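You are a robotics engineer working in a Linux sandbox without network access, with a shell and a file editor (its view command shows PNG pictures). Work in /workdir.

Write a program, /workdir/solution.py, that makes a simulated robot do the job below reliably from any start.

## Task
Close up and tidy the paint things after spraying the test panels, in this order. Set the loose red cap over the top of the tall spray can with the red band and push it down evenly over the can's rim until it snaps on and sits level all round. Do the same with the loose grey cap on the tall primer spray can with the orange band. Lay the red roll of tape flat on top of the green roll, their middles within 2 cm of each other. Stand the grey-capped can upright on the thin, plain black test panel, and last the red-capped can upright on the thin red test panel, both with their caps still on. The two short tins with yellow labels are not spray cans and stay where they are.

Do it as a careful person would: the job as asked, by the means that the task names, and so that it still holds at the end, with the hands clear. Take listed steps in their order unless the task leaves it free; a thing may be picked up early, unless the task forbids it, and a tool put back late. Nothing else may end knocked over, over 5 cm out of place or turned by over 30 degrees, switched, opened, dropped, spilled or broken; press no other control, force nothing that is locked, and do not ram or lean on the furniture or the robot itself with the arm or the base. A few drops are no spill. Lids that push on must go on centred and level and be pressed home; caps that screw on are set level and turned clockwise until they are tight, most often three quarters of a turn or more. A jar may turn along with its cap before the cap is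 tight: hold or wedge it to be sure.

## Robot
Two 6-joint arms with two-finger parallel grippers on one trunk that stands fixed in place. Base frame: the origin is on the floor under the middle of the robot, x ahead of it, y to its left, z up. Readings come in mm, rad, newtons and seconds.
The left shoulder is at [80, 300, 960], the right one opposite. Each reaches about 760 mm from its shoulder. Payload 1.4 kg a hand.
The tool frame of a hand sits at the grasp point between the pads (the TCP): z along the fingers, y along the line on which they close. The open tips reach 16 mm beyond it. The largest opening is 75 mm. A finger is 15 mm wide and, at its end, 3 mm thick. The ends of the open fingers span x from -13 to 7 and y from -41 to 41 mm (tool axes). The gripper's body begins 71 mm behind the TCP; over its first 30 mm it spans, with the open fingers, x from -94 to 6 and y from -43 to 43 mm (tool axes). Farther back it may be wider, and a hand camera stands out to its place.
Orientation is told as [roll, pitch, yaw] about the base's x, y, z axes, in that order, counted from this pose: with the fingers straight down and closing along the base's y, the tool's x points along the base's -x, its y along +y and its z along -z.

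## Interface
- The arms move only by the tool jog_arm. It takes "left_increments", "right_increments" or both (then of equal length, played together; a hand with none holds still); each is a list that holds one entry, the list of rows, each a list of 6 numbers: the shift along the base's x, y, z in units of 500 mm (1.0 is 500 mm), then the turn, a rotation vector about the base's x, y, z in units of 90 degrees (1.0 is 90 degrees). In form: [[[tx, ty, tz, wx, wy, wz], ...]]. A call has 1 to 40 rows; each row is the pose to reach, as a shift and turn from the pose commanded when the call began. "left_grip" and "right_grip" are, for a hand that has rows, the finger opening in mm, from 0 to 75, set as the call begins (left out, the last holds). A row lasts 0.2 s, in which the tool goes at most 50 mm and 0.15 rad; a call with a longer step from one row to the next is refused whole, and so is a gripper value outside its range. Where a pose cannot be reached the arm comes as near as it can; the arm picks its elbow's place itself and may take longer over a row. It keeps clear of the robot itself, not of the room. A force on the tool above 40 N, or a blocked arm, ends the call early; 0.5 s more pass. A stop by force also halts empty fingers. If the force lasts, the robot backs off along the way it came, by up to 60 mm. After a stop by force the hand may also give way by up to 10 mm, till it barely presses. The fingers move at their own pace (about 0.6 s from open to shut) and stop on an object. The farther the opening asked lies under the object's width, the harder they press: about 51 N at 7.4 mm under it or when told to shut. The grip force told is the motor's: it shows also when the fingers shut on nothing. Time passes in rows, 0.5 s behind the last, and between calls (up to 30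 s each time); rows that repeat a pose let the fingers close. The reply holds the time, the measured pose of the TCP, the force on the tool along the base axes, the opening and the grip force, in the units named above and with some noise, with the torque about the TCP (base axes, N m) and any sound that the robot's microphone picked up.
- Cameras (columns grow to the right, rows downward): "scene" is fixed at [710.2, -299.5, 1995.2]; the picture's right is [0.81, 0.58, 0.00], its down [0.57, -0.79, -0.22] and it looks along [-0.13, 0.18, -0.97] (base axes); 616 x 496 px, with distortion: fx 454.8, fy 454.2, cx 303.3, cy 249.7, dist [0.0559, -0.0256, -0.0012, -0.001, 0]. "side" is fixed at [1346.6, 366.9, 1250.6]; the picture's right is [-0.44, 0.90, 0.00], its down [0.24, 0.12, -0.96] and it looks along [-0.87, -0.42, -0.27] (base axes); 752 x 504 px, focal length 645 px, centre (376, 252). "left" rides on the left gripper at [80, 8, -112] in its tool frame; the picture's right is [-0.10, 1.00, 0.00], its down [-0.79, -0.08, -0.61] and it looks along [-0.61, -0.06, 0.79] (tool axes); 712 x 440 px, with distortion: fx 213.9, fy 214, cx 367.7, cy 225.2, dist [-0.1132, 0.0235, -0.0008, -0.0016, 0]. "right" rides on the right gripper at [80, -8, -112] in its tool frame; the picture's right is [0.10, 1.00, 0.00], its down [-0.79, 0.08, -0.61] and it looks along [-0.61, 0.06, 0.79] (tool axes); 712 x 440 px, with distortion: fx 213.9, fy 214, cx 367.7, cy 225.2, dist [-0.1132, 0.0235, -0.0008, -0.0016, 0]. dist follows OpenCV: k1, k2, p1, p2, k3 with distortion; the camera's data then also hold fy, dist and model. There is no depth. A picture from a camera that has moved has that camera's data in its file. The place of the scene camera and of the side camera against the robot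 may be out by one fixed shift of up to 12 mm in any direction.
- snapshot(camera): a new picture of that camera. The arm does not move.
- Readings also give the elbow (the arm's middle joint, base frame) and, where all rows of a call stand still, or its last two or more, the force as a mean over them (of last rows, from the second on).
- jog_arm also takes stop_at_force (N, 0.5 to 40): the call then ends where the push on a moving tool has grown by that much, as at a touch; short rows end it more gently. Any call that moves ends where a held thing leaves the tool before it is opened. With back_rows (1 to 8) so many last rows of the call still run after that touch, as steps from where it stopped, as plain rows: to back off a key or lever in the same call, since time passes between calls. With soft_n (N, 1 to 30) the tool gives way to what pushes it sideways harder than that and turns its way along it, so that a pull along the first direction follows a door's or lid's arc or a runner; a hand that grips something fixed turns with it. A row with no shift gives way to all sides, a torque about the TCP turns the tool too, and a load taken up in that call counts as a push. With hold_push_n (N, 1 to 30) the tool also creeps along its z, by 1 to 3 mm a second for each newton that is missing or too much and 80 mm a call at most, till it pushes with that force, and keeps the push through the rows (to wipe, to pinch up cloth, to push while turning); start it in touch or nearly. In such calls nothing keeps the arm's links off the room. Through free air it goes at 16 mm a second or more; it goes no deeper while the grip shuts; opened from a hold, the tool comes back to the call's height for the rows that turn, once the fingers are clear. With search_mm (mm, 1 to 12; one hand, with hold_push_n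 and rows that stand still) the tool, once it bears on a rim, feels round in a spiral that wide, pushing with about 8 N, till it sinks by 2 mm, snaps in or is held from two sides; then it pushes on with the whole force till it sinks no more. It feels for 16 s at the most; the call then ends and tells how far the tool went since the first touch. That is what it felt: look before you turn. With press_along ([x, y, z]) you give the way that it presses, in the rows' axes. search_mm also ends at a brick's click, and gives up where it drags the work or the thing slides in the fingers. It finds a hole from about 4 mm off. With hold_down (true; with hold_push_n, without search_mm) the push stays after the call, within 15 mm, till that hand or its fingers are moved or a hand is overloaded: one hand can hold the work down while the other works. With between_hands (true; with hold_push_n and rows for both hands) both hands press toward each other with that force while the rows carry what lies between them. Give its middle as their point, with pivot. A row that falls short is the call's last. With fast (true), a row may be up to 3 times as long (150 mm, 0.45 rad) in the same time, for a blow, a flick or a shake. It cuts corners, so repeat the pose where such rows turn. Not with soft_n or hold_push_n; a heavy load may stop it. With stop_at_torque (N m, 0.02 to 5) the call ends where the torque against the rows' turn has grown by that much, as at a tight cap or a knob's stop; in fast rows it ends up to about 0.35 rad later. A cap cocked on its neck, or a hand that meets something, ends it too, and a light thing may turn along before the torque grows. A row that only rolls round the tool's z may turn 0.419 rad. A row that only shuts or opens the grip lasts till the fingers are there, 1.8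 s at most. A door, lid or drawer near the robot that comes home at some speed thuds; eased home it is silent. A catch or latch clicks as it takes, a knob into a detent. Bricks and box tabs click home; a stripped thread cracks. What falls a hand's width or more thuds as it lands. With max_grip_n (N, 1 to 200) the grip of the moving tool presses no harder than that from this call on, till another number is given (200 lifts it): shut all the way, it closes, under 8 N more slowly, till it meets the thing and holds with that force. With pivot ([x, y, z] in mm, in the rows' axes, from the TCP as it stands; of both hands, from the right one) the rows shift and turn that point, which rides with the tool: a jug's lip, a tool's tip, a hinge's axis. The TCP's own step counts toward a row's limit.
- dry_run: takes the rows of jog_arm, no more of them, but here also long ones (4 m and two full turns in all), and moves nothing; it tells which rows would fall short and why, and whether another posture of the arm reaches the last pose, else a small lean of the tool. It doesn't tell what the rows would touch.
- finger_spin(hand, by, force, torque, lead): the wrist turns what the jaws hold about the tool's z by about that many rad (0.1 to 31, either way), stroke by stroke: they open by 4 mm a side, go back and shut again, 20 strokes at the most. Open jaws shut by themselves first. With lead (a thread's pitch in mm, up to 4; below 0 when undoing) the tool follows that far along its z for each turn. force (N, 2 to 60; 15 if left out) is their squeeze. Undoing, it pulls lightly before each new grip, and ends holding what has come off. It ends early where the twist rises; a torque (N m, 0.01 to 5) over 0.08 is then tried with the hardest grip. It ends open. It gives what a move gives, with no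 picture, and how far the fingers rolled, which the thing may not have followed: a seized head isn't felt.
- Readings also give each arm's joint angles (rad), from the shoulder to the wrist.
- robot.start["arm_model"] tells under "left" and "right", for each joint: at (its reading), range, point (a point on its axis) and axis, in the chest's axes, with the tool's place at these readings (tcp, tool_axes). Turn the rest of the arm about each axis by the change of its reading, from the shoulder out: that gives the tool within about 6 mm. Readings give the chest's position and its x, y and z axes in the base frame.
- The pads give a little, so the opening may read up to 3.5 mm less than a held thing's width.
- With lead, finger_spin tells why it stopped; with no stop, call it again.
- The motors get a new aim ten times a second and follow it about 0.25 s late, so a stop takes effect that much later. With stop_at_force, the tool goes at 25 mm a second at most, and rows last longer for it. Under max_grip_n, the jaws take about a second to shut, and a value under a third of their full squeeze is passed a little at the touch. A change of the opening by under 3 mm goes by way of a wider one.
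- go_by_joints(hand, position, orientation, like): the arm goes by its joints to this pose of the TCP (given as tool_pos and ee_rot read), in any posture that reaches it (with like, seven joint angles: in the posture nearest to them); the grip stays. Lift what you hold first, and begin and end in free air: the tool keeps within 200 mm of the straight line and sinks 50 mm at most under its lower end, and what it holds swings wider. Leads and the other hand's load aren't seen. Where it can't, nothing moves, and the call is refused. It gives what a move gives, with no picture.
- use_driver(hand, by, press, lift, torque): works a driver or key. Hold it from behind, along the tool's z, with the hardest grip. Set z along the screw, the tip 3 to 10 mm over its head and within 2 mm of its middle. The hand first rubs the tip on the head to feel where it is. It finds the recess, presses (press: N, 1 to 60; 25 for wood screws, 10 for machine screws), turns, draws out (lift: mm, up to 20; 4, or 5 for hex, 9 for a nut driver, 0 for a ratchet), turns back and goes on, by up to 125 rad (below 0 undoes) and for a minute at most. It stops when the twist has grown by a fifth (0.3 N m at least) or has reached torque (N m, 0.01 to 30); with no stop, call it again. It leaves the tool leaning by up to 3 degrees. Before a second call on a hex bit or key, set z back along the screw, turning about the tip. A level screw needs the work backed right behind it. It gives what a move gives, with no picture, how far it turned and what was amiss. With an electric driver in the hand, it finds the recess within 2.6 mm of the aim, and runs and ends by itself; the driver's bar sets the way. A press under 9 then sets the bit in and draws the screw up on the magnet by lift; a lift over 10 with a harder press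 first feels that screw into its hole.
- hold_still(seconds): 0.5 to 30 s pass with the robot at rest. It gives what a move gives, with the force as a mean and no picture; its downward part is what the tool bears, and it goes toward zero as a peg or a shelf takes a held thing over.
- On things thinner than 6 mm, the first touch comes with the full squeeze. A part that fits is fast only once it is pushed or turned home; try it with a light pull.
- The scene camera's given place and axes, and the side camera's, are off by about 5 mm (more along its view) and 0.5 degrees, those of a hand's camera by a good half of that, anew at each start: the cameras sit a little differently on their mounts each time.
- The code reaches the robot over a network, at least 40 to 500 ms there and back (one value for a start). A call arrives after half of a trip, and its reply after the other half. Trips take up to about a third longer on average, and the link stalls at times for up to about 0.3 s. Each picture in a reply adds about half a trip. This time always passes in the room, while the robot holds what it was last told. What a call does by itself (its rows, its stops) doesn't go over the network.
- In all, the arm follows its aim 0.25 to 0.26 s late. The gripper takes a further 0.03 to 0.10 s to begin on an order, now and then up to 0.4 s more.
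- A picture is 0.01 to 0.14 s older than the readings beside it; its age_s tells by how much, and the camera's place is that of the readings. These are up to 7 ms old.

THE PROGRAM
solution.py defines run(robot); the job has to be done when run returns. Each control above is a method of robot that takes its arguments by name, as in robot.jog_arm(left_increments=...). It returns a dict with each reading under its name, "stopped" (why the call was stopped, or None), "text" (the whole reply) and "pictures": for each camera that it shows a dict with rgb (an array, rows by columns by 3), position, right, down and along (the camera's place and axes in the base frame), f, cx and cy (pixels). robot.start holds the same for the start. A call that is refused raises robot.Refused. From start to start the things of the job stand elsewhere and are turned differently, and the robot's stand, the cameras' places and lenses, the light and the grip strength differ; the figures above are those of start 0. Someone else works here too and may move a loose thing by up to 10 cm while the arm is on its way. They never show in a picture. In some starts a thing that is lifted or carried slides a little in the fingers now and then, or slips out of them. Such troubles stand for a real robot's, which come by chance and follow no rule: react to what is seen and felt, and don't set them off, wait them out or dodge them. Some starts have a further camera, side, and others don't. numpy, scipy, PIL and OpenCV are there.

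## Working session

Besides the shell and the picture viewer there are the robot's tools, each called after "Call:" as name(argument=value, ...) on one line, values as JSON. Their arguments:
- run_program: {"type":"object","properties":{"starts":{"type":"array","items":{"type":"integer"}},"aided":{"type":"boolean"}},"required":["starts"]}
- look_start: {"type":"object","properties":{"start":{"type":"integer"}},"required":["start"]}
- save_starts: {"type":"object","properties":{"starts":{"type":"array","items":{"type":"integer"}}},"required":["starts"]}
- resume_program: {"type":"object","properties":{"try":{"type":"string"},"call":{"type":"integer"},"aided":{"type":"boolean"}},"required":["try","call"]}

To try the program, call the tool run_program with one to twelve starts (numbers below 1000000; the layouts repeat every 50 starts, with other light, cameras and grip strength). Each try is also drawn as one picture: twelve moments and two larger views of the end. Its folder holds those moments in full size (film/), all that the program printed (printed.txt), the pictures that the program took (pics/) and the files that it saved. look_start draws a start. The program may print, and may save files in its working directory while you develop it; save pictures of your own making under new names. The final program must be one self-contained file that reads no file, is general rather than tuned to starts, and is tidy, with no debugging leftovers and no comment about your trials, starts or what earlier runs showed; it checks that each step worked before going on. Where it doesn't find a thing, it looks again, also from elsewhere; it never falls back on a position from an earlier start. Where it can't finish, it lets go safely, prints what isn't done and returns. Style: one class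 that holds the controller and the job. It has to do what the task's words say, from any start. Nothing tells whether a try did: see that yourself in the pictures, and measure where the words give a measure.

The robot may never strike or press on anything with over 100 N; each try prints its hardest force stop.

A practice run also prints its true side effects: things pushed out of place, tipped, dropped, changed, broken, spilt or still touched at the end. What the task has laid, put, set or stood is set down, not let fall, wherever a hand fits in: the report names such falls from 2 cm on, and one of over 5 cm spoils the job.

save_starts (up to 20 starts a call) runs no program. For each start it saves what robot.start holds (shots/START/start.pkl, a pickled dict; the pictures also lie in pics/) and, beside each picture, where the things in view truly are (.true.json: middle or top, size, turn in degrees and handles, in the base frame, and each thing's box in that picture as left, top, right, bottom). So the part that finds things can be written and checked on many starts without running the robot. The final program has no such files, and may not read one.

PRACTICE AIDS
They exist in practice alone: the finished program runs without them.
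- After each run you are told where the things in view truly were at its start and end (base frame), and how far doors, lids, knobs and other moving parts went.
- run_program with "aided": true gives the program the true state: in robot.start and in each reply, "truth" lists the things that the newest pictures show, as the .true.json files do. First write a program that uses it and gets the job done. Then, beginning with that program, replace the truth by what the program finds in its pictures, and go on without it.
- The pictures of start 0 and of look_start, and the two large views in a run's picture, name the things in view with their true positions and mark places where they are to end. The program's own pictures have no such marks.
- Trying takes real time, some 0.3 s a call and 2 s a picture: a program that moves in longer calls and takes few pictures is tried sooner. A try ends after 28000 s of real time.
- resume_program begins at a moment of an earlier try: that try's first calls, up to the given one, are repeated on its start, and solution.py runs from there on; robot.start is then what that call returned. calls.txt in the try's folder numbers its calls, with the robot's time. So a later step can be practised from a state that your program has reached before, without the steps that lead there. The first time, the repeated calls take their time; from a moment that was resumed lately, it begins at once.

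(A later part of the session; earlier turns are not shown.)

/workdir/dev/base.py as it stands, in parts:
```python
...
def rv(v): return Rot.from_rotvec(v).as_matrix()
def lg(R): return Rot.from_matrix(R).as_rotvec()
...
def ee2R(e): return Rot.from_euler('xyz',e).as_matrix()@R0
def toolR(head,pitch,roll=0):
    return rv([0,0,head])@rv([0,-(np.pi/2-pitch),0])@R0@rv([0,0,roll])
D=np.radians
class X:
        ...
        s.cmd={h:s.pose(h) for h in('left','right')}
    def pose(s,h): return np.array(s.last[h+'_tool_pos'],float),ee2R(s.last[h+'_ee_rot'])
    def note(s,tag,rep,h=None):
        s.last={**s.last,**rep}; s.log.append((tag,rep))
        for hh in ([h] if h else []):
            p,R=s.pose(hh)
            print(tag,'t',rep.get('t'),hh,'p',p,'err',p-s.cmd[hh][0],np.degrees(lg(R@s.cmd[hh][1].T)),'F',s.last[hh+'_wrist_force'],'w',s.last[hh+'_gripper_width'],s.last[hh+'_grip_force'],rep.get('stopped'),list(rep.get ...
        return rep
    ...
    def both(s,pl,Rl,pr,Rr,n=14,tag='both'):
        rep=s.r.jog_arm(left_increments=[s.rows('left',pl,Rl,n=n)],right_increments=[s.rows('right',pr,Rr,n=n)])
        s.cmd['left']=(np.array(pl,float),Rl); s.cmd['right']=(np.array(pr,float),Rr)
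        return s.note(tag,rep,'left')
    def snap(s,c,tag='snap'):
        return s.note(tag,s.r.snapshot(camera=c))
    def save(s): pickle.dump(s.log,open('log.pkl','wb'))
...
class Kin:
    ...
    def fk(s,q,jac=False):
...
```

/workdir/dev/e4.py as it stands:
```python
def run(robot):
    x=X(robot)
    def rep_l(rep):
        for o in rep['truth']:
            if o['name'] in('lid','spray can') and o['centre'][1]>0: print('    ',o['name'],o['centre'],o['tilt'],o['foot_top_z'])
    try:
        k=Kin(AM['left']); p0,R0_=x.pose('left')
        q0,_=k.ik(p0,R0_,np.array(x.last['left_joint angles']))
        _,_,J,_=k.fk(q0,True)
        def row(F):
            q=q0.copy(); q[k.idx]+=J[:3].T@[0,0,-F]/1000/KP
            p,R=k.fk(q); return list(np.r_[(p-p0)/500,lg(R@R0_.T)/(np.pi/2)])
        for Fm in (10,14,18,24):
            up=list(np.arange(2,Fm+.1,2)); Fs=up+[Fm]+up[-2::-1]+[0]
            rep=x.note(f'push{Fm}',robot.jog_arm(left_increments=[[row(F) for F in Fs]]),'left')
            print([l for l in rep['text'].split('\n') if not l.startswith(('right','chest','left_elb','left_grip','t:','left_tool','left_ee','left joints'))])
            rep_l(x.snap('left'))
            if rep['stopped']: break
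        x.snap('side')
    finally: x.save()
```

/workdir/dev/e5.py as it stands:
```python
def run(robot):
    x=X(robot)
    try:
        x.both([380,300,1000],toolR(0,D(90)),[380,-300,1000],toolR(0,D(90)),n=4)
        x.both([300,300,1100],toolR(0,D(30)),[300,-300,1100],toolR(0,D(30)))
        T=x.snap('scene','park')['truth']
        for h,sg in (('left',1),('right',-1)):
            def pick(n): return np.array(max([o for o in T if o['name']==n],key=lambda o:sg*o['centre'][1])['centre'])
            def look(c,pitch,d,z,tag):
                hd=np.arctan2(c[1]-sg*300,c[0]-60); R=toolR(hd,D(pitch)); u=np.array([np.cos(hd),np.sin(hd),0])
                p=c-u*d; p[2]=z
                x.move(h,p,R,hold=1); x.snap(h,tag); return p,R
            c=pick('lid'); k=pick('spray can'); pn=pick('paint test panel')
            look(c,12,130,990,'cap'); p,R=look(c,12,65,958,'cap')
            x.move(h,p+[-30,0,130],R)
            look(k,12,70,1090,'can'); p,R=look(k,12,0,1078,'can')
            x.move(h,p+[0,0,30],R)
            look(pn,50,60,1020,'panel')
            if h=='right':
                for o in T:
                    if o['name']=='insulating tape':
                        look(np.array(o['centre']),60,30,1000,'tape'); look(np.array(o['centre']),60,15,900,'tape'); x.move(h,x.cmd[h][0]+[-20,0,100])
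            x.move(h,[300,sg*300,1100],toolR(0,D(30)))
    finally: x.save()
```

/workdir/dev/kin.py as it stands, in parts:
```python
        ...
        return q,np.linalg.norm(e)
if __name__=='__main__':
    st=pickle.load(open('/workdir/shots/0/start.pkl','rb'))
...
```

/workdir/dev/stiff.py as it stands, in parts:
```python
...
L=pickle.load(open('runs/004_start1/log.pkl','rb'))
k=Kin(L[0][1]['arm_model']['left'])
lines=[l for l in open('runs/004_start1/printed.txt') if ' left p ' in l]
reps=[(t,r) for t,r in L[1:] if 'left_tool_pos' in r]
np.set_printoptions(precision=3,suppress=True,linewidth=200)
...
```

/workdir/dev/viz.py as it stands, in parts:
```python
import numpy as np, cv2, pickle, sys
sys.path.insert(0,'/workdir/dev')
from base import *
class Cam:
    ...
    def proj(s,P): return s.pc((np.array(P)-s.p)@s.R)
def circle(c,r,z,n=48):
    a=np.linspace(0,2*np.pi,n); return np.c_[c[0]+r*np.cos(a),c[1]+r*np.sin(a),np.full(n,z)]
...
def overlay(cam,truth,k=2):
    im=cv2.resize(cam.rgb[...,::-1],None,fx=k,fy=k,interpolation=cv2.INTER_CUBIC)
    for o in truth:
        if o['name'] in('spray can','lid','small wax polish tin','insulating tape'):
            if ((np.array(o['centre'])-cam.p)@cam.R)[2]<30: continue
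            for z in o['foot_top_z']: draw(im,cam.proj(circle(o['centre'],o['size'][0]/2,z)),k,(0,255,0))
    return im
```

View /workdir/view/a.png

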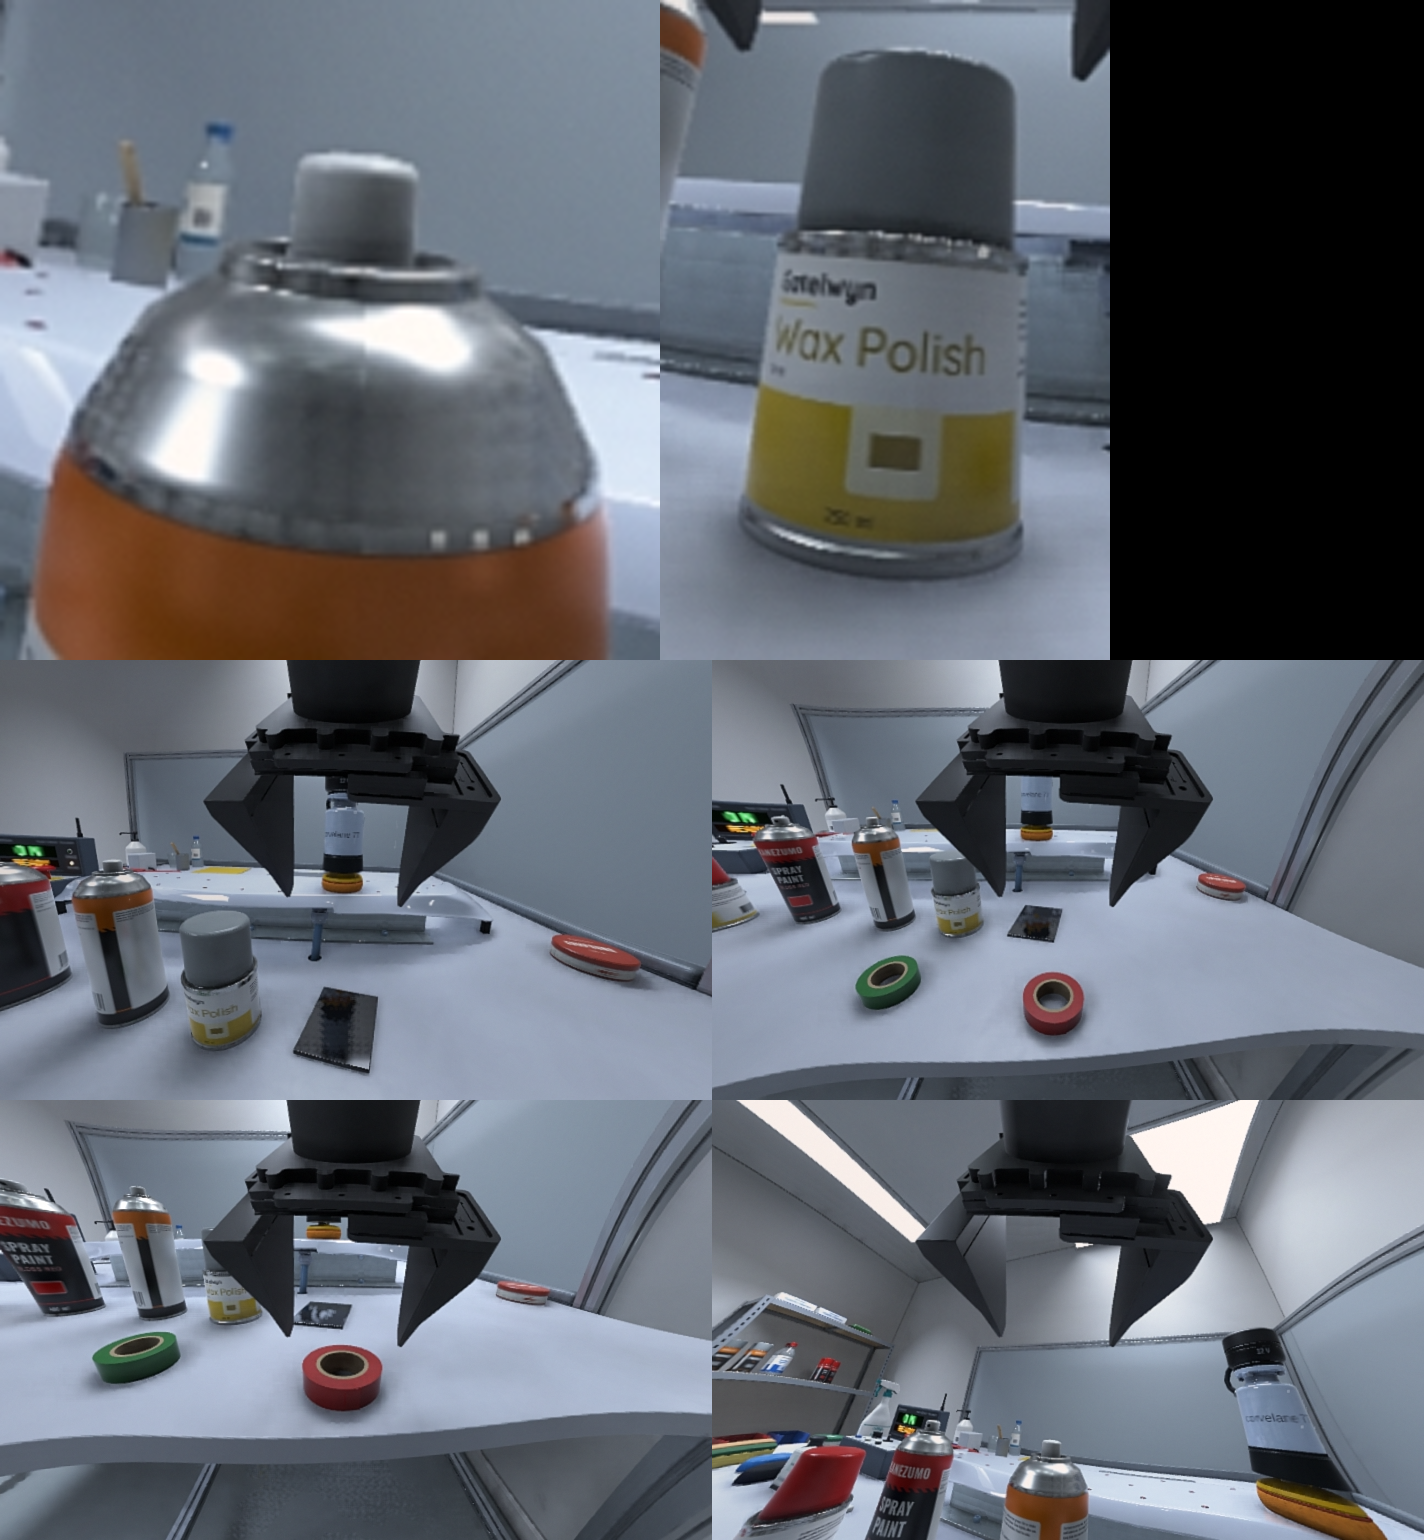

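```bash
cd /workdir; cat > dev/fit0.py <<'E'
"""analysis fitter: camera pose from the true objects"""
import sys; sys.path.insert(0,'/workdir/dev')
from viz import *
class Shape:
    def __init__(s,rows):
        s.r=np.array([r[0] for r in rows],float); s.z=np.array([r[1] for r in rows],float); s.mark=[r[2] for r in rows]
    def outline(s,eye,step=3.):
        P=[];T=[];K=[]
        d=np.hypot(eye[0],eye[1]); a0=np.arctan2(eye[1],eye[0])
        dr=np.diff(s.r);dz=np.diff(s.z);ln=np.hypot(dr,dz);nr=dz/ln;nz=-dr/ln
        # face i faces the eye where nr*d*cos(a) > lim
        lim=nr*s.r[:-1]-nz*(eye[2]-s.z[:-1])
        for i in range(len(ln)):
            if abs(nr[i]*d)>abs(lim[i]):
                al=np.arccos(lim[i]/(nr[i]*d)); n=max(1,int(ln[i]/step)); t=(np.arange(n)+.5)/n
                for a in (a0+al,a0-al):
                    r=s.r[i]+dr[i]*t; P.append(np.c_[r*np.cos(a),r*np.sin(a),s.z[i]+dz[i]*t]); T.append(np.tile([dr[i]*np.cos(a),dr[i]*np.sin(a),dz[i]],(n,1))/ln[i]); K+=[100+i]*n
        for i in range(1,len(ln)):
            n=int(2*np.pi*s.r[i]/step); a=(np.arange(n)+.5)*2*np.pi/n
            f0=nr[i-1]*d*np.cos(a)>lim[i-1]; f1=nr[i]*d*np.cos(a)>lim[i]
            a=a[(f0|f1) if s.mark[i] else (f0^f1)]+a0
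            P.append(np.c_[s.r[i]*np.cos(a),s.r[i]*np.sin(a),np.full(len(a),s.z[i])]); T.append(np.c_[-np.sin(a),np.cos(a),0*a]); K+=[i]*len(a)
        P=np.vstack(P);T=np.vstack(T);K=np.array(K)
        v=eye-P; v/=np.linalg.norm(v,axis=1)[:,None]
        Q=P[:,None]+v[:,None]*np.array([1.5,3,5,8,12,17,23,30,40,55])[None,:,None]
        o=np.argsort(s.z,kind='stable')
        ins=(np.hypot(Q[...,0],Q[...,1])<np.interp(Q[...,2],s.z[o],s.r[o],left=0,right=0)-.4).any(1)
        return P[~ins],T[~ins],K[~ins]
CAPP=[(33,0,1),(32.6,22,0),(32.2,44,0),(31.3,48,0),(29,50.5,0),(25,51.5,0),(0,51.5,0)]
TINP=[(0,0,0),(36,0,0),(37,1.5,0),(37,3,0),(36,4.5,1),(36,67,1),(37,68.5,0),(37,71,0),(36,72,0)]
CANP=[(0,0,0),(32,0,0),(33,1.5,0),(33,4,1),(33,141,0),(31.7,146,1),(31.7,148,0),(30.5,149.5,0),(27.5,156,0),(23,161.5,0),(16,166,0),(16.5,167.5,0),(15.5,169,0),(7.5,169,0),(7.5,178,0),(6.5,179,0),(0,179,0)]
TAPEP=[(0,0,0),(31,0,0),(31,19,1),(19,19,1),(0,19,0)]
SH={'small wax polish tin':Shape(TINP+[(r,z+72,m) for r,z,m in CAPP]),'spray can':Shape(CANP),'insulating tape':Shape(TAPEP)}
def panel_outline(eye,step=3.):
    P=[];T=[];K=[]
    for n,h,w in (((1,0),50,37.5),((-1,0),50,37.5),((0,1),37.5,50),((0,-1),37.5,50)):
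        n=np.array(n+(0,),float);t=np.array([-n[1],n[0],0]);u=np.arange(-w+step,w-1,step)
        z=0 if eye@n>h else 5
        P.append(n*h+u[:,None]*t+[0,0,z]);T.append(np.tile(t,(len(u),1)));K+=[int(z)]*len(u)
    return np.vstack(P),np.vstack(T),np.array(K)
def samp(im,uv):
    sh=uv.shape[:-1]; m=uv.reshape(sh[0],-1,2).astype(np.float32)
    return cv2.remap(im,m,None,cv2.INTER_LINEAR,borderMode=cv2.BORDER_REPLICATE).reshape(sh+(-1,))
def edges(im,uv,nn,W,sig):
    t=np.arange(-W-.5,W+.51,.5); tt=np.c_[-nn[:,1],nn[:,0]]
    pr=samp(im,uv[:,None,None]+nn[:,None,None]*t[None,:,None,None]+tt[:,None,None]*np.array([-1.5,0,1.5])[None,None,:,None]).mean(2)
    g=np.linalg.norm(pr[:,2:]-pr[:,:-2],axis=2); t=t[1:-1]
    pk=np.zeros_like(g,bool); pk[:,1:-1]=(g[:,1:-1]>=g[:,2:])&(g[:,1:-1]>g[:,:-2])
    sc=np.sqrt(g)*np.exp(-t**2/2/sig**2)*pk; j=np.clip(sc.argmax(1),1,len(t)-2); i=np.arange(len(j))
    a,b,c=g[i,j-1],g[i,j],g[i,j+1]; off=np.clip((a-c)/(2*(a-2*b+c)-1e-9),-1,1)*.5
    return t[j]+off,b*pk[i,j]
def samples(cam,truth):
    out=[]
    for o in truth:
        if o['name'] in SH or o['name']=='paint test panel':
            c=np.r_[o['centre'][:2],850.]
            pc=(np.array(o['centre'])-cam.p)@cam.R
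            if pc[2]<40 or abs(pc[0])>1.3*pc[2]: continue
            step=max(1.5,np.linalg.norm(pc)/cam.f[0]*2.5)
            if o['name'] in SH: P,T,K=SH[o['name']].outline(cam.p-c,step)
            else:
                Ro=rv([0,0,D(o['yaw'])]); P,T,K=panel_outline((cam.p-c)@Ro,step); P=P@Ro.T;T=T@Ro.T
            uv=cam.proj(P+c); h,w=cam.rgb.shape[:2]; pc=(P+c-cam.p)@cam.R
            ok=(uv[:,0]>3)&(uv[:,0]<w-4)&(uv[:,1]>3)&(uv[:,1]<h-4)&(np.hypot(pc[:,0],pc[:,1])<1.7*pc[:,2])
            if ok.sum(): out.append((o['name'],c,P[ok],T[ok],K[ok]))
    return out
def moved(cam,x,piv):
    import copy
    c=copy.copy(cam); R=rv(x[3:]); c.p=piv+R@(cam.p-piv)+x[:3]; c.R=R@cam.R; return c
def normals(cam,P,T):
    uv=cam.proj(P); t=cam.proj(P+T*.5)-uv; t/=np.linalg.norm(t,axis=1)[:,None]+1e-9; return uv,np.c_[-t[:,1],t[:,0]]
def fitcam(cam,truth,piv,axis=None,side=None):
    im=cv2.GaussianBlur(cam.rgb.astype(np.float32)/255,(0,0),.6)
    if axis is not None:
        best=(-1,None); ib=cv2.GaussianBlur(im,(0,0),1.2)
        for a in D(np.arange(-9,9.1,.4)):
            c0=moved(cam,np.r_[0,0,0,axis*a],piv); S=samples(c0,truth)
            if not S: continue
            P=np.vstack([s[2]+s[1] for s in S]);T=np.vstack([s[3] for s in S])
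            for b in D(np.arange(-3,3.1,.4)):
                c=moved(c0,np.r_[0,0,0,side*b],piv); uv,nn=normals(c,P,T)
                g=np.linalg.norm(samp(ib,uv+nn)-samp(ib,uv-nn),axis=1); sc=np.minimum(g,.15).mean()
                if sc>best[0]: best=(sc,c)
        if best[1] is None: return None
        cam=best[1]
    for W in (5,4,3,3,2,2,2,2):
        S=samples(cam,truth)
        if not S: return None
        P=np.vstack([s[2]+s[1] for s in S]);T=np.vstack([s[3] for s in S])
        uv,nn=normals(cam,P,T); r,g=edges(im,uv,nn,W+1,W*.7)
        J=np.array([((moved(cam,e*h,cam.p).proj(P)-uv)*nn).sum(1)/h for e,h in zip(np.eye(6),[.1]*3+[1e-3]*3)]).T
        x=np.zeros(6)
        for k in range(4):
            w=np.minimum(1,g/.06)/(1+((r-J@x)/(.25*W))**2)**2
            H=J.T@(J*w[:,None])+np.diag([1/25]*3+[1/.03**2]*3); x=np.linalg.solve(H,J.T@(w*r))
        cam=moved(cam,x,cam.p)
    return cam,S,r-J@x,w,nn,np.linalg.inv(H)
if __name__=='__main__':
    import glob
    res=[]
    for f in sorted(glob.glob('/workdir/runs/008_start*/log.pkl')):
        L=pickle.load(open(f,'rb')); T0=L[0][1]['truth']
        for t,r in L[1:]:
            if 'left_tool_pos' in r: last=r
            for h,p in r['pictures'].items():
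                if h=='scene': T0=r['truth']; continue
                k=Kin(L[0][1]['arm_model'][h]); q=np.array(last[h+'_joint angles']); _,_,J,PP=k.fk(q,True)
                cam=Cam(p); o=fitcam(cam,r['truth'],PP[3],J[3:,3]/200,J[3:,4]/200)
                if o is None: continue
                c2=o[0]; w=lg(c2.R@cam.R.T); Rt=ee2R(last[h+'_ee_rot']); tcp=np.array(last[h+'_tool_pos'])
                dt=c2.p+rv(w)@(tcp-cam.p)-tcp; dw=c2.p+rv(w)@(PP[3]-cam.p)-PP[3]
                print(f[-14:-8],h[0],t[:4],'rot(tool)',np.degrees(w@Rt),'dTCP',dt.round(1),'dwrist',dw.round(1),'sd',np.degrees(np.sqrt(np.diag(o[5])[3:])).max().round(2),'in',(o[3]>.4).mean().round(2),len(o[3]))
                res.append(dict(f=f,h=h,t=t,q=q,cam=cam,fit=o,last=last,kin=k))
    pickle.dump(res,open('/workdir/dev/fits.pkl','wb'))
E
time python3 dev/fit0.py
```

```text
start0 l cap rot(tool) [-2.23 -0.42 -0.11] dTCP [-11.2  -1.4   4.8] dwrist [-13.2 -10.5   3.2] sd 0.16 in 0.29 687
start0 l cap rot(tool) [-1.58 -0.26  0.04] dTCP [-1.7 -0.4  5.2] dwrist [-3.  -6.9  4.1] sd 0.17 in 0.28 644
start0 l can rot(tool) [-0.53 -2.19  1.9 ] dTCP [-0.8 -0.8 11.6] dwrist [-5.  -3.1  2.9] sd 1.11 in 0.38 120
start0 l can rot(tool) [-0.55 -3.64 -1.82] dTCP [ 7.8  3.9 16.8] dwrist [2.4 4.4 2.2] sd 1.4 in 0.16 88
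start0 l pane rot(tool) [-1.71  0.07  0.55] dTCP [-5.7 -4.6  8.8] dwrist [ -5.3 -12.2   8.8] sd 0.19 in 0.36 525
start0 r cap rot(tool) [1.72 4.36 0.03] dTCP [ -8.2  -6.  -20.2] dwrist [-1.2  1.9 -3.3] sd 0.1 in 0.16 796
start0 r cap rot(tool) [ 1.21  5.1  -0.17] dTCP [ -9.9  -6.5 -20.2] dwrist [-1.3 -0.3 -0.5] sd 0.08 in 0.15 903
start0 r can rot(tool) [ 1.71  2.98 -2.14] dTCP [ -3.3 -12.  -21. ] dwrist [-2.8 -1.7 -9.4] sd 0.18 in 0.29 508
start0 r can rot(tool) [ 1.81  4.48 -0.93] dTCP [ -1.8 -14.8 -20.9] dwrist [ 1.4 -3.7 -3.6] sd 0.12 in 0.21 584
start0 r pane rot(tool) [ 0.02  3.67 -1.81] dTCP [-7.9  8.1 -9.3] dwrist [ 5.8  5.3 -2.2] sd 0.51 in 0.79 135
start0 r tape rot(tool) [-1.16  3.64 -1.15] dTCP [-6.  -1.7 -4.6] dwrist [ 8.1 -7.9 -0. ] sd 0.23 in 0.32 544
start0 r tape rot(tool) [-1.06  3.36 -1.06] dTCP [-5.9  0.8 -4.7] dwrist [ 7.  -4.9 -0.1] sd 0.15 in 0.28 667
start0 r tape rot(tool) [ 0.96  3.3  -0.92] dTCP [-5.8 -5.1 -3.2] dwrist [6.3 2.3 1.1] sd 0.15 in 0.21 1084
start0 r tape rot(tool) [0.9  4.42 0.21] dTCP [-15.1  -7.   -4. ] dwrist [1.8 0.  1.9] sd 0.12 in 0.15 1134
start2 l cap rot(tool) [-1.81 -2.24  0.25] dTCP [-5.5 -3.  10. ] dwrist [ -9.5 -10.5   1.1] sd 0.21 in 0.39 609
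start2 l cap rot(tool) [-0.28 -1.4   0.17] dTCP [-1.  0. 10.] dwrist [-3.4 -1.1  4.4] sd 0.16 in 0.36 650
start2 l can rot(tool) [-2.71 -2.35  0.38] dTCP [-10.8  -2.9  11. ] dwrist [-17.2 -13.2   1.7] sd 0.26 in 0.52 245
start2 l can rot(tool) [ 0.56 -3.05  0.9 ] dTCP [ 0.1 -4.2 12.5] dwrist [-3.9 -1.3  0.3] sd 1.38 in 0.19 151
start2 l pane rot(tool) [-0.68 -1.16  0.62] dTCP [ 4.3 -1.6  6.4] dwrist [ 0.5 -5.4  3.8] sd 0.19 in 0.39 533
start2 r cap rot(tool) [0.3  2.37 0.5 ] dTCP [ -2.5  -3.3 -13.5] dwrist [ 1.4 -1.6 -4.3] sd 0.06 in 0.29 940
start2 r cap rot(tool) [0.27 2.29 0.51] dTCP [ -2.   -3.8 -14. ] dwrist [ 1.7 -2.2 -5.1] sd 0.11 in 0.34 828
start2 r can rot(tool) [1.58 2.55 0.43] dTCP [ -8.4  -7.1 -12.7] dwrist [-7.1  0.3 -2.6] sd 0.24 in 0.27 443
start2 r can rot(tool) [0.98 2.93 0.49] dTCP [ -3.8  -8.4 -13.5] dwrist [-0.9 -3.  -1.9] sd 0.2 in 0.49 300
start2 r pane rot(tool) [-1.02  1.42  0.42] dTCP [-8.1 -1.  -6.8] dwrist [-3.  -5.8 -3.8] sd 0.29 in 0.34 346
start2 r tape rot(tool) [-0.26  2.03  0.59] dTCP [-6.8  3.2 -1.5] dwrist [1.2 0.9 1.3] sd 0.11 in 0.35 709
start2 r tape rot(tool) [-0.08  2.17  0.55] dTCP [-6.8  2.3 -0.4] dwrist [1.8 0.7 2.7] sd 0.12 in 0.37 670
start2 r tape rot(tool) [0.09 2.15 0.49] dTCP [-6.4 -6.4 -1.1] dwrist [ 1.8 -3.5  1.8] sd 0.11 in 0.29 1004
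start2 r tape rot(tool) [0.07 2.16 0.49] dTCP [-4.9 -6.  -1.9] dwrist [ 3.3 -3.2  1.2] sd 0.07 in 0.27 1159
start3 l cap rot(tool) [-0.95  2.07  0.68] dTCP [ 3.8  4.5 -6. ] dwrist [ 6.4 -0.6  2.1] sd 0.17 in 0.34 673
start3 l cap rot(tool) [-1.44  2.5   0.6 ] dTCP [-0.1  7.6 -5.7] dwrist [3.  0.4 4. ] sd 0.13 in 0.27 772
start3 l can rot(tool) [-1.16  1.72  0.27] dTCP [ 3.2  6.1 -7.6] dwrist [ 3.8  0.3 -0.9] sd 0.13 in 0.26 536
start3 l can rot(tool) [-1.52  0.69 -0.24] dTCP [ 1.8  7.9 -6. ] dwrist [ 0.4  1.8 -3.3] sd 0.28 in 0.27 317
start3 l pane rot(tool) [-0.23  1.37  0.46] dTCP [-1.6 -1.8 -3.1] dwrist [ 3.7 -1.4 -0.2] sd 0.6 in 1.0 102
start3 r cap rot(tool) [ 0.87 -4.55 -0.04] dTCP [-0.2  4.3 16.5] dwrist [-7.4  7.1 -1.7] sd 0.27 in 0.12 508
start3 r cap rot(tool) [-0.97 -0.5  -0.86] dTCP [ 8.7 -0.1 12.3] dwrist [ 8.4 -3.6 10.4] sd 0.19 in 0.17 642
start3 r can rot(tool) [-1.16 -1.74  0.04] dTCP [ 4.8  4.2 10.6] dwrist [ 4.8 -1.4  3.7] sd 0.34 in 0.16 402
start3 r can rot(tool) [-1.89 -7.99  1.89] dTCP [10.2 10.9 33.6] dwrist [ 5.1 -2.2  1.3] sd 0.53 in 0.17 147
start3 r pane rot(tool) [-2.63 -4.2   0.2 ] dTCP [-7.3 -2.7  6.3] dwrist [-23.1 -12.7  -3.5] sd 0.3 in 0.26 375
start3 r tape rot(tool) [-1.63 -3.49  0.15] dTCP [9.3 3.2 6.7] dwrist [-6.2  2.5  1.2] sd 0.29 in 0.18 380
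start3 r tape rot(tool) [-2.72 -2.65 -1.05] dTCP [14.6 -0.3  3.6] dwrist [ 0.8 -5.9 -0.7] sd 0.22 in 0.18 522
start3 r tape rot(tool) [-2.67 -0.14 -0.32] dTCP [16.7  2.   9.6] dwrist [14.9 -8.9  9.1] sd 0.29 in 0.16 593
start3 r tape rot(tool) [ 1.64 -3.58  0.34] dTCP [ 6.4 -3.2  4.2] dwrist [-6.8  5.2 -1.5] sd 0.15 in 0.17 757
start5 l cap rot(tool) [-0.36  3.98 -1.26] dTCP [-7.1  2.4 -4.8] dwrist [-0.   0.9 10.5] sd 0.23 in 0.24 639
start5 l cap rot(tool) [-0.22  5.49 -0.29] dTCP [ -4.3   4.2 -14. ] dwrist [5.5 1.8 7.1] sd 0.21 in 0.23 692
start5 l can rot(tool) [ 0.94  3.7  -0.39] dTCP [ 3.1  2.4 -7.5] dwrist [10.6  4.1  6.9] sd 0.33 in 0.27 267
start5 l can rot(tool) [-0.35  3.46 -1.28] dTCP [ -3.3   6.7 -14.9] dwrist [ 2.   4.3 -1.3] sd 0.28 in 0.27 294
start5 l pane rot(tool) [ 1.22  2.8  -2.1 ] dTCP [-7.1 -1.  -4.9] dwrist [2.7 6.9 0.6] sd 0.24 in 0.41 459
start5 r cap rot(tool) [ 0.45 -2.13  0.68] dTCP [ 0.4  5.5 10. ] dwrist [-3.1  6.4  1.5] sd 0.14 in 0.23 696
start5 r cap rot(tool) [ 1.23 -2.51  0.35] dTCP [-2.6  2.2  6. ] dwrist [-7.2  6.5 -3.9] sd 0.13 in 0.21 834
start5 r can rot(tool) [-0.02 -1.81  0.39] dTCP [-11.3  -0.2   9.8] dwrist [-13.8  -1.5   2.6] sd 0.38 in 0.36 235
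start5 r can rot(tool) [-0.67 -5.66 -0.57] dTCP [ 6.2  6.8 19.9] dwrist [-0.4  1.9 -2.8] sd 1.42 in 0.32 97
start5 r pane rot(tool) [-0.33 -1.23  0.43] dTCP [-1.4  1.9  9. ] dwrist [-6.   0.6  6.3] sd 0.16 in 0.38 551
start5 r tape rot(tool) [-1.2  -2.31  0.5 ] dTCP [-3.1 -0.2  6.2] dwrist [-13.   -4.1   2.6] sd 0.12 in 0.43 685
start5 r tape rot(tool) [-1.36 -2.32  0.34] dTCP [-0.   0.2  4.6] dwrist [-10.1  -4.2   1. ] sd 0.09 in 0.27 830
start5 r tape rot(tool) [-0.99 -2.01  0.33] dTCP [-4.2  1.4  6.2] dwrist [-10.7  -5.1   3.1] sd 0.13 in 0.31 1001
start5 r tape rot(tool) [-0.3  -0.8  -0.16] dTCP [-2.3  2.4  5. ] dwrist [-5.   0.5  3.8] sd 0.12 in 0.23 1109
start7 l cap rot(tool) [-0.33  2.45 -0.68] dTCP [ -5.2  -0.4 -18.3] dwrist [-1.1 -1.5 -8.8] sd 0.18 in 0.25 728
start7 l cap rot(tool) [-1.37  4.74 -0.36] dTCP [ -7.7  -0.5 -13.3] dwrist [ 0.4 -6.5  5. ] sd 0.13 in 0.24 879
start7 l can rot(tool) [0.52 4.58 0.17] dTCP [ 5.  -0.3 -2.8] dwrist [13.3 -0.3 15. ] sd 0.35 in 0.29 308
start7 l can rot(tool) [-1.06  4.99 -0.41] dTCP [ -2.8   5.9 -17.2] dwrist [ 4.7 -0.   2.2] sd 1.33 in 0.41 174
start7 l pane rot(tool) [ 2.12  3.31 -1.2 ] dTCP [ -1.2  -2.8 -12.1] dwrist [ 9.5  9.  -5.6] sd 0.15 in 0.35 542
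start7 r cap rot(tool) [ 1.44 -0.07 -0.16] dTCP [ 4.7 -4.2  5.7] dwrist [3.4 1.9 5.4] sd 0.16 in 0.23 705
start7 r cap rot(tool) [ 1.18 -0.75 -0.15] dTCP [ 2.8 -5.9  2.5] dwrist [ 0.6 -1.1 -0.5] sd 0.15 in 0.15 830
start7 r can rot(tool) [ 2.68 -1.18 -0.88] dTCP [-11.4  -5.9   5.5] dwrist [-18.2   4.    0.7] sd 0.3 in 0.39 353
start7 r can rot(tool) [ 0.23 -4.26 -0.42] dTCP [ 3.7  0.7 11.6] dwrist [-2.3 -0.9 -5.5] sd 0.3 in 0.19 250
start7 r pane rot(tool) [ 2.71 -0.57 -1.01] dTCP [5.3 1.7 7.7] dwrist [ 4.4 14.   6.2] sd 0.36 in 0.26 246
start7 r tape rot(tool) [ 1.45 -0.8  -1.21] dTCP [-4.1 -1.5  2.8] dwrist [-6.3  5.8  1.6] sd 0.15 in 0.41 584
start7 r tape rot(tool) [ 1.06 -1.52 -1.3 ] dTCP [-2.5 -2.1  3.7] dwrist [-7.6  4.1  1.1] sd 0.08 in 0.41 721
start7 r tape rot(tool) [ 1.99 -0.09 -0.46] dTCP [ 4.5 -1.3  5.1] dwrist [3.1 7.3 5. ] sd 0.18 in 0.23 1035
start7 r tape rot(tool) [ 1.76 -1.69 -0.04] dTCP [ 5.8 -3.7  3.4] dwrist [-1.6  3.   0.5] sd 0.11 in 0.17 1092
start9 l cap rot(tool) [ 0.11 -1.66  0.39] dTCP [ 0.8  7.  -3.3] dwrist [-1.8  7.6 -9.8] sd 0.17 in 0.25 656
start9 l cap rot(tool) [-0.83 -1.74  0.36] dTCP [ 3.9  6.7 -1. ] dwrist [ 0.5  3.4 -7.9] sd 0.24 in 0.24 584
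start9 l can rot(tool) [-1.45  1.88  0.26] dTCP [ -1.4   9.  -12. ] dwrist [-1.1  2.  -4.6] sd 0.14 in 0.19 582
start9 l can rot(tool) [-2.69 -7.73 -1.56] dTCP [17.5  7.2 30.3] dwrist [ 3.6  1.9 -0.7] sd 1.01 in 0.3 105
start9 l pane rot(tool) [ 1.82 -0.28  0.81] dTCP [-1.1  4.6  0.9] dwrist [-4.  11.1  0.2] sd 0.32 in 0.31 302
start9 r cap rot(tool) [ 3.23 -3.55 -0.51] dTCP [-1.3  3.2 14.4] dwrist [-8.1 16.3  0.1] sd 0.25 in 0.19 438
start9 r cap rot(tool) [ 1.34 -1.15 -0.77] dTCP [ 5.4 -1.8 11.5] dwrist [2.7 4.  6.9] sd 0.14 in 0.15 746
start9 r can rot(tool) [0.86 0.35 0.02] dTCP [-0.5 -3.6  0.4] dwrist [-1.5 -0.1  1.8] sd 0.2 in 0.16 393
start9 r can rot(tool) [-1.04 -7.13 -0.24] dTCP [ 5.3  8.2 26.6] dwrist [-2.1  0.  -2. ] sd 1.42 in 0.23 103
start9 r pane rot(tool) [ 1.33 -1.75  0.35] dTCP [1.8 0.3 5.3] dwrist [-4.2  6.1  1.5] sd 0.24 in 0.28 381
start9 r tape rot(tool) [ 0.76 -1.44  0.02] dTCP [4.3 2.7 3.4] dwrist [0.  7.6 1.3] sd 0.28 in 0.22 444
start9 r tape rot(tool) [ 2.69 -2.59  0.97] dTCP [ 1.2 -4.2  8. ] dwrist [-4.7  9.2  3.7] sd 0.3 in 0.46 271
start9 r tape rot(tool) [ 1.09 -1.83 -0.55] dTCP [4.2 2.7 5.8] dwrist [-3.8  6.4  3. ] sd 0.18 in 0.21 989
start9 r tape rot(tool) [ 0.74 -2.46 -0.46] dTCP [6.8 0.5 2.9] dwrist [-3.4  2.4 -1. ] sd 0.16 in 0.16 976
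real	1m33.246s
user	1m32.747s
sys	0m0.440s
```

```bash
cd /workdir; cat > dev/showfit.py <<'E'
import sys; sys.path.insert(0,'dev')
from fit0 import *
res=pickle.load(open('dev/fits.pkl','rb'))
ims=[]
for i,name in ((15,'small wax polish tin'),(43,'small wax polish tin'),(31,'spray can'),(22,'spray can'),(25,'insulating tape'),(16,'spray can')):
    cam,S,*_=res[i]['fit']; s=max([s for s in S if s[0]==name],key=lambda s:-abs(cam.proj(s[2]+s[1])[:,0].mean()-367))
    uv=cam.proj(s[2]+s[1]); c=(uv.min(0)+uv.max(0))/2; hw=max((uv.max(0)-uv.min(0)).max()/2+6,40); k=300/hw
    M=np.array([[-k,0,300+k*c[0]],[0,-k,300+k*c[1]]])
    im=cv2.warpAffine(cam.rgb[...,::-1].copy(),M,(600,600),flags=cv2.INTER_CUBIC)
    for u in uv@M[:,:2].T+M[:,2]: cv2.circle(im,tuple(np.round(u*16).astype(int)),20,(0,255,0),-1,cv2.LINE_AA,4)
    ims.append(im)
cv2.imwrite('view/a.png',np.vstack([np.hstack(ims[:3]),np.hstack(ims[3:])]))
E
python3 dev/showfit.py
```

```text
(no output)
```

View /workdir/view/a.png

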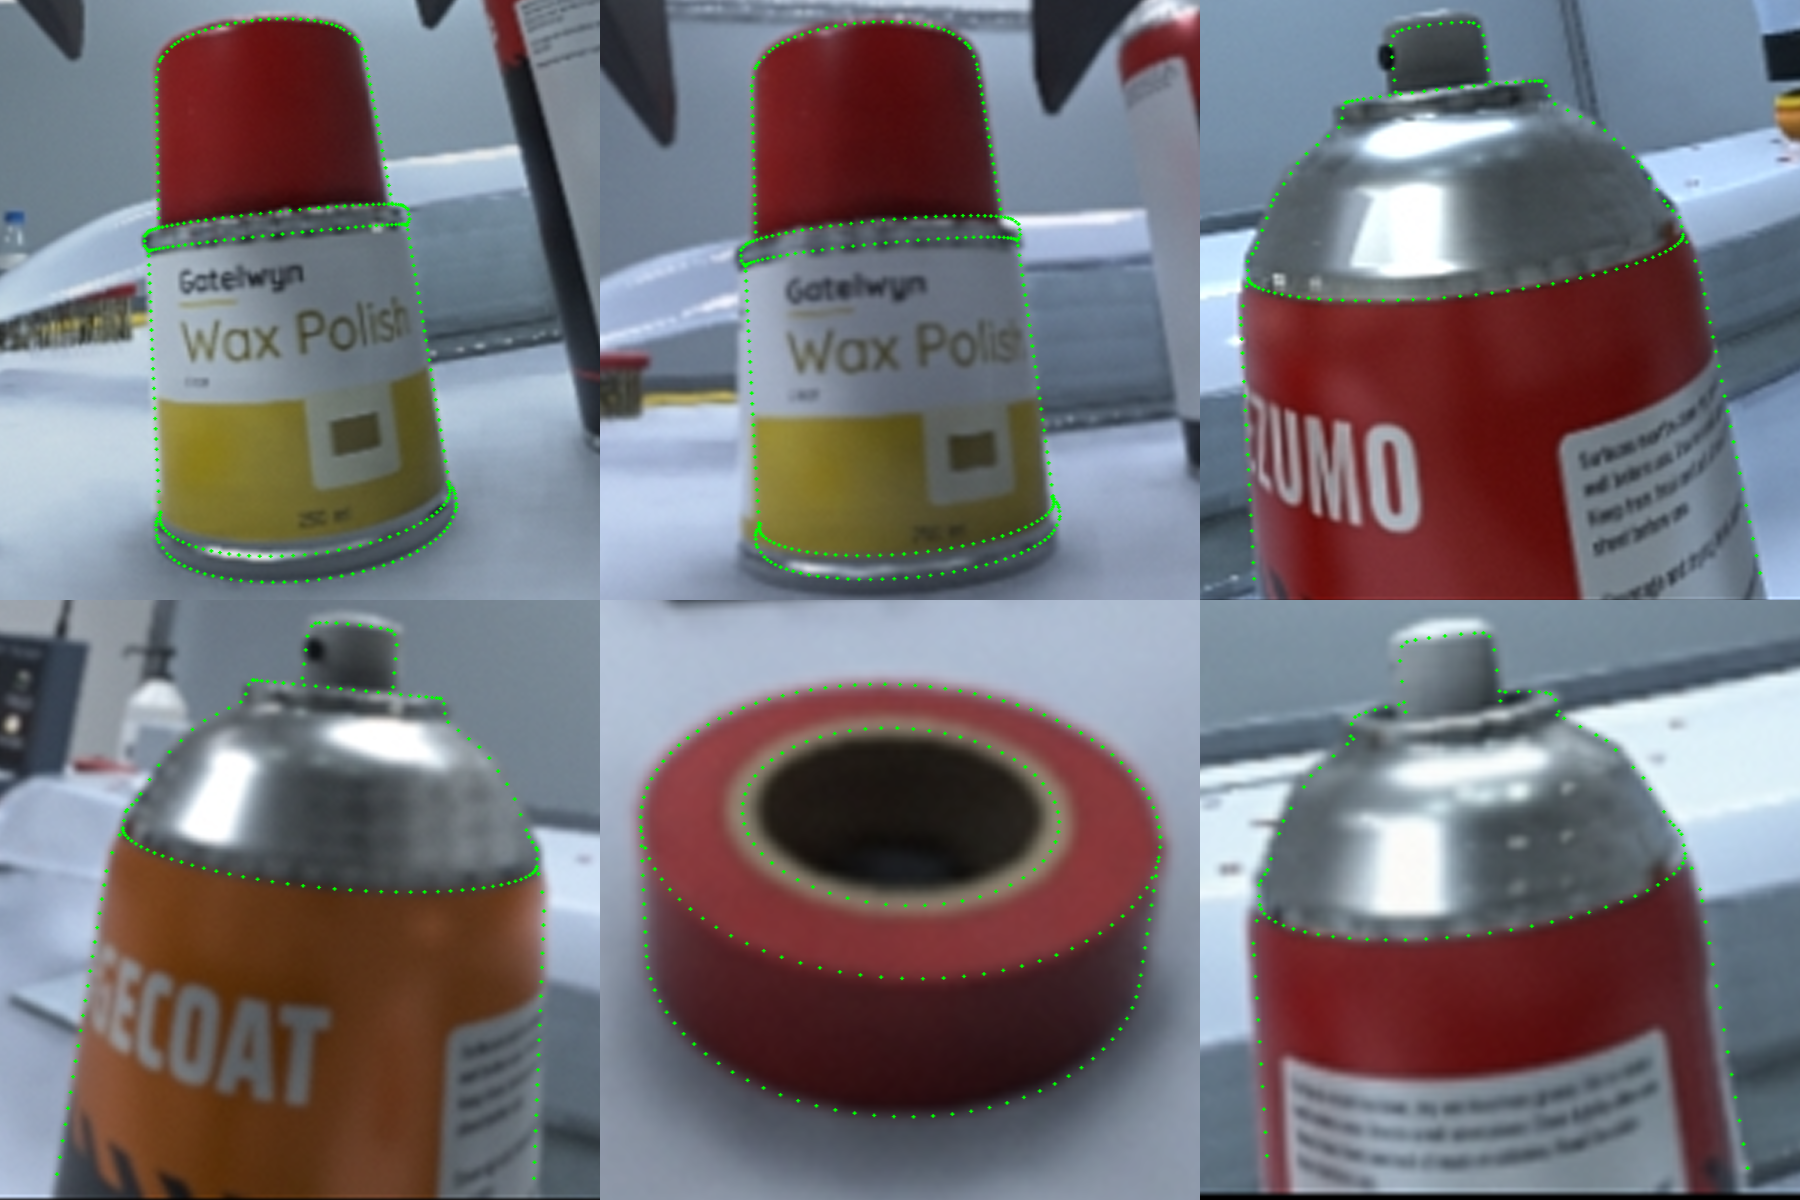

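```bash
cd /workdir; cat > dev/e6.py <<'E'
def run(robot):
    import builtins
    x=X(robot)
    global print
    print=lambda *a,**k:None
    try:
        x.both([385,300,990],toolR(0,D(90)),[385,-300,990],toolR(0,D(90)),n=3)
        x.both([350,260,1090],toolR(D(-8),D(42)),[350,-260,1090],toolR(D(8),D(42)),n=9)
        for c in ('scene','left','right'): x.snap(c,'park')
    finally: x.save()
E
cat dev/base.py dev/e6.py > solution.py
```

```text
(no output)
```

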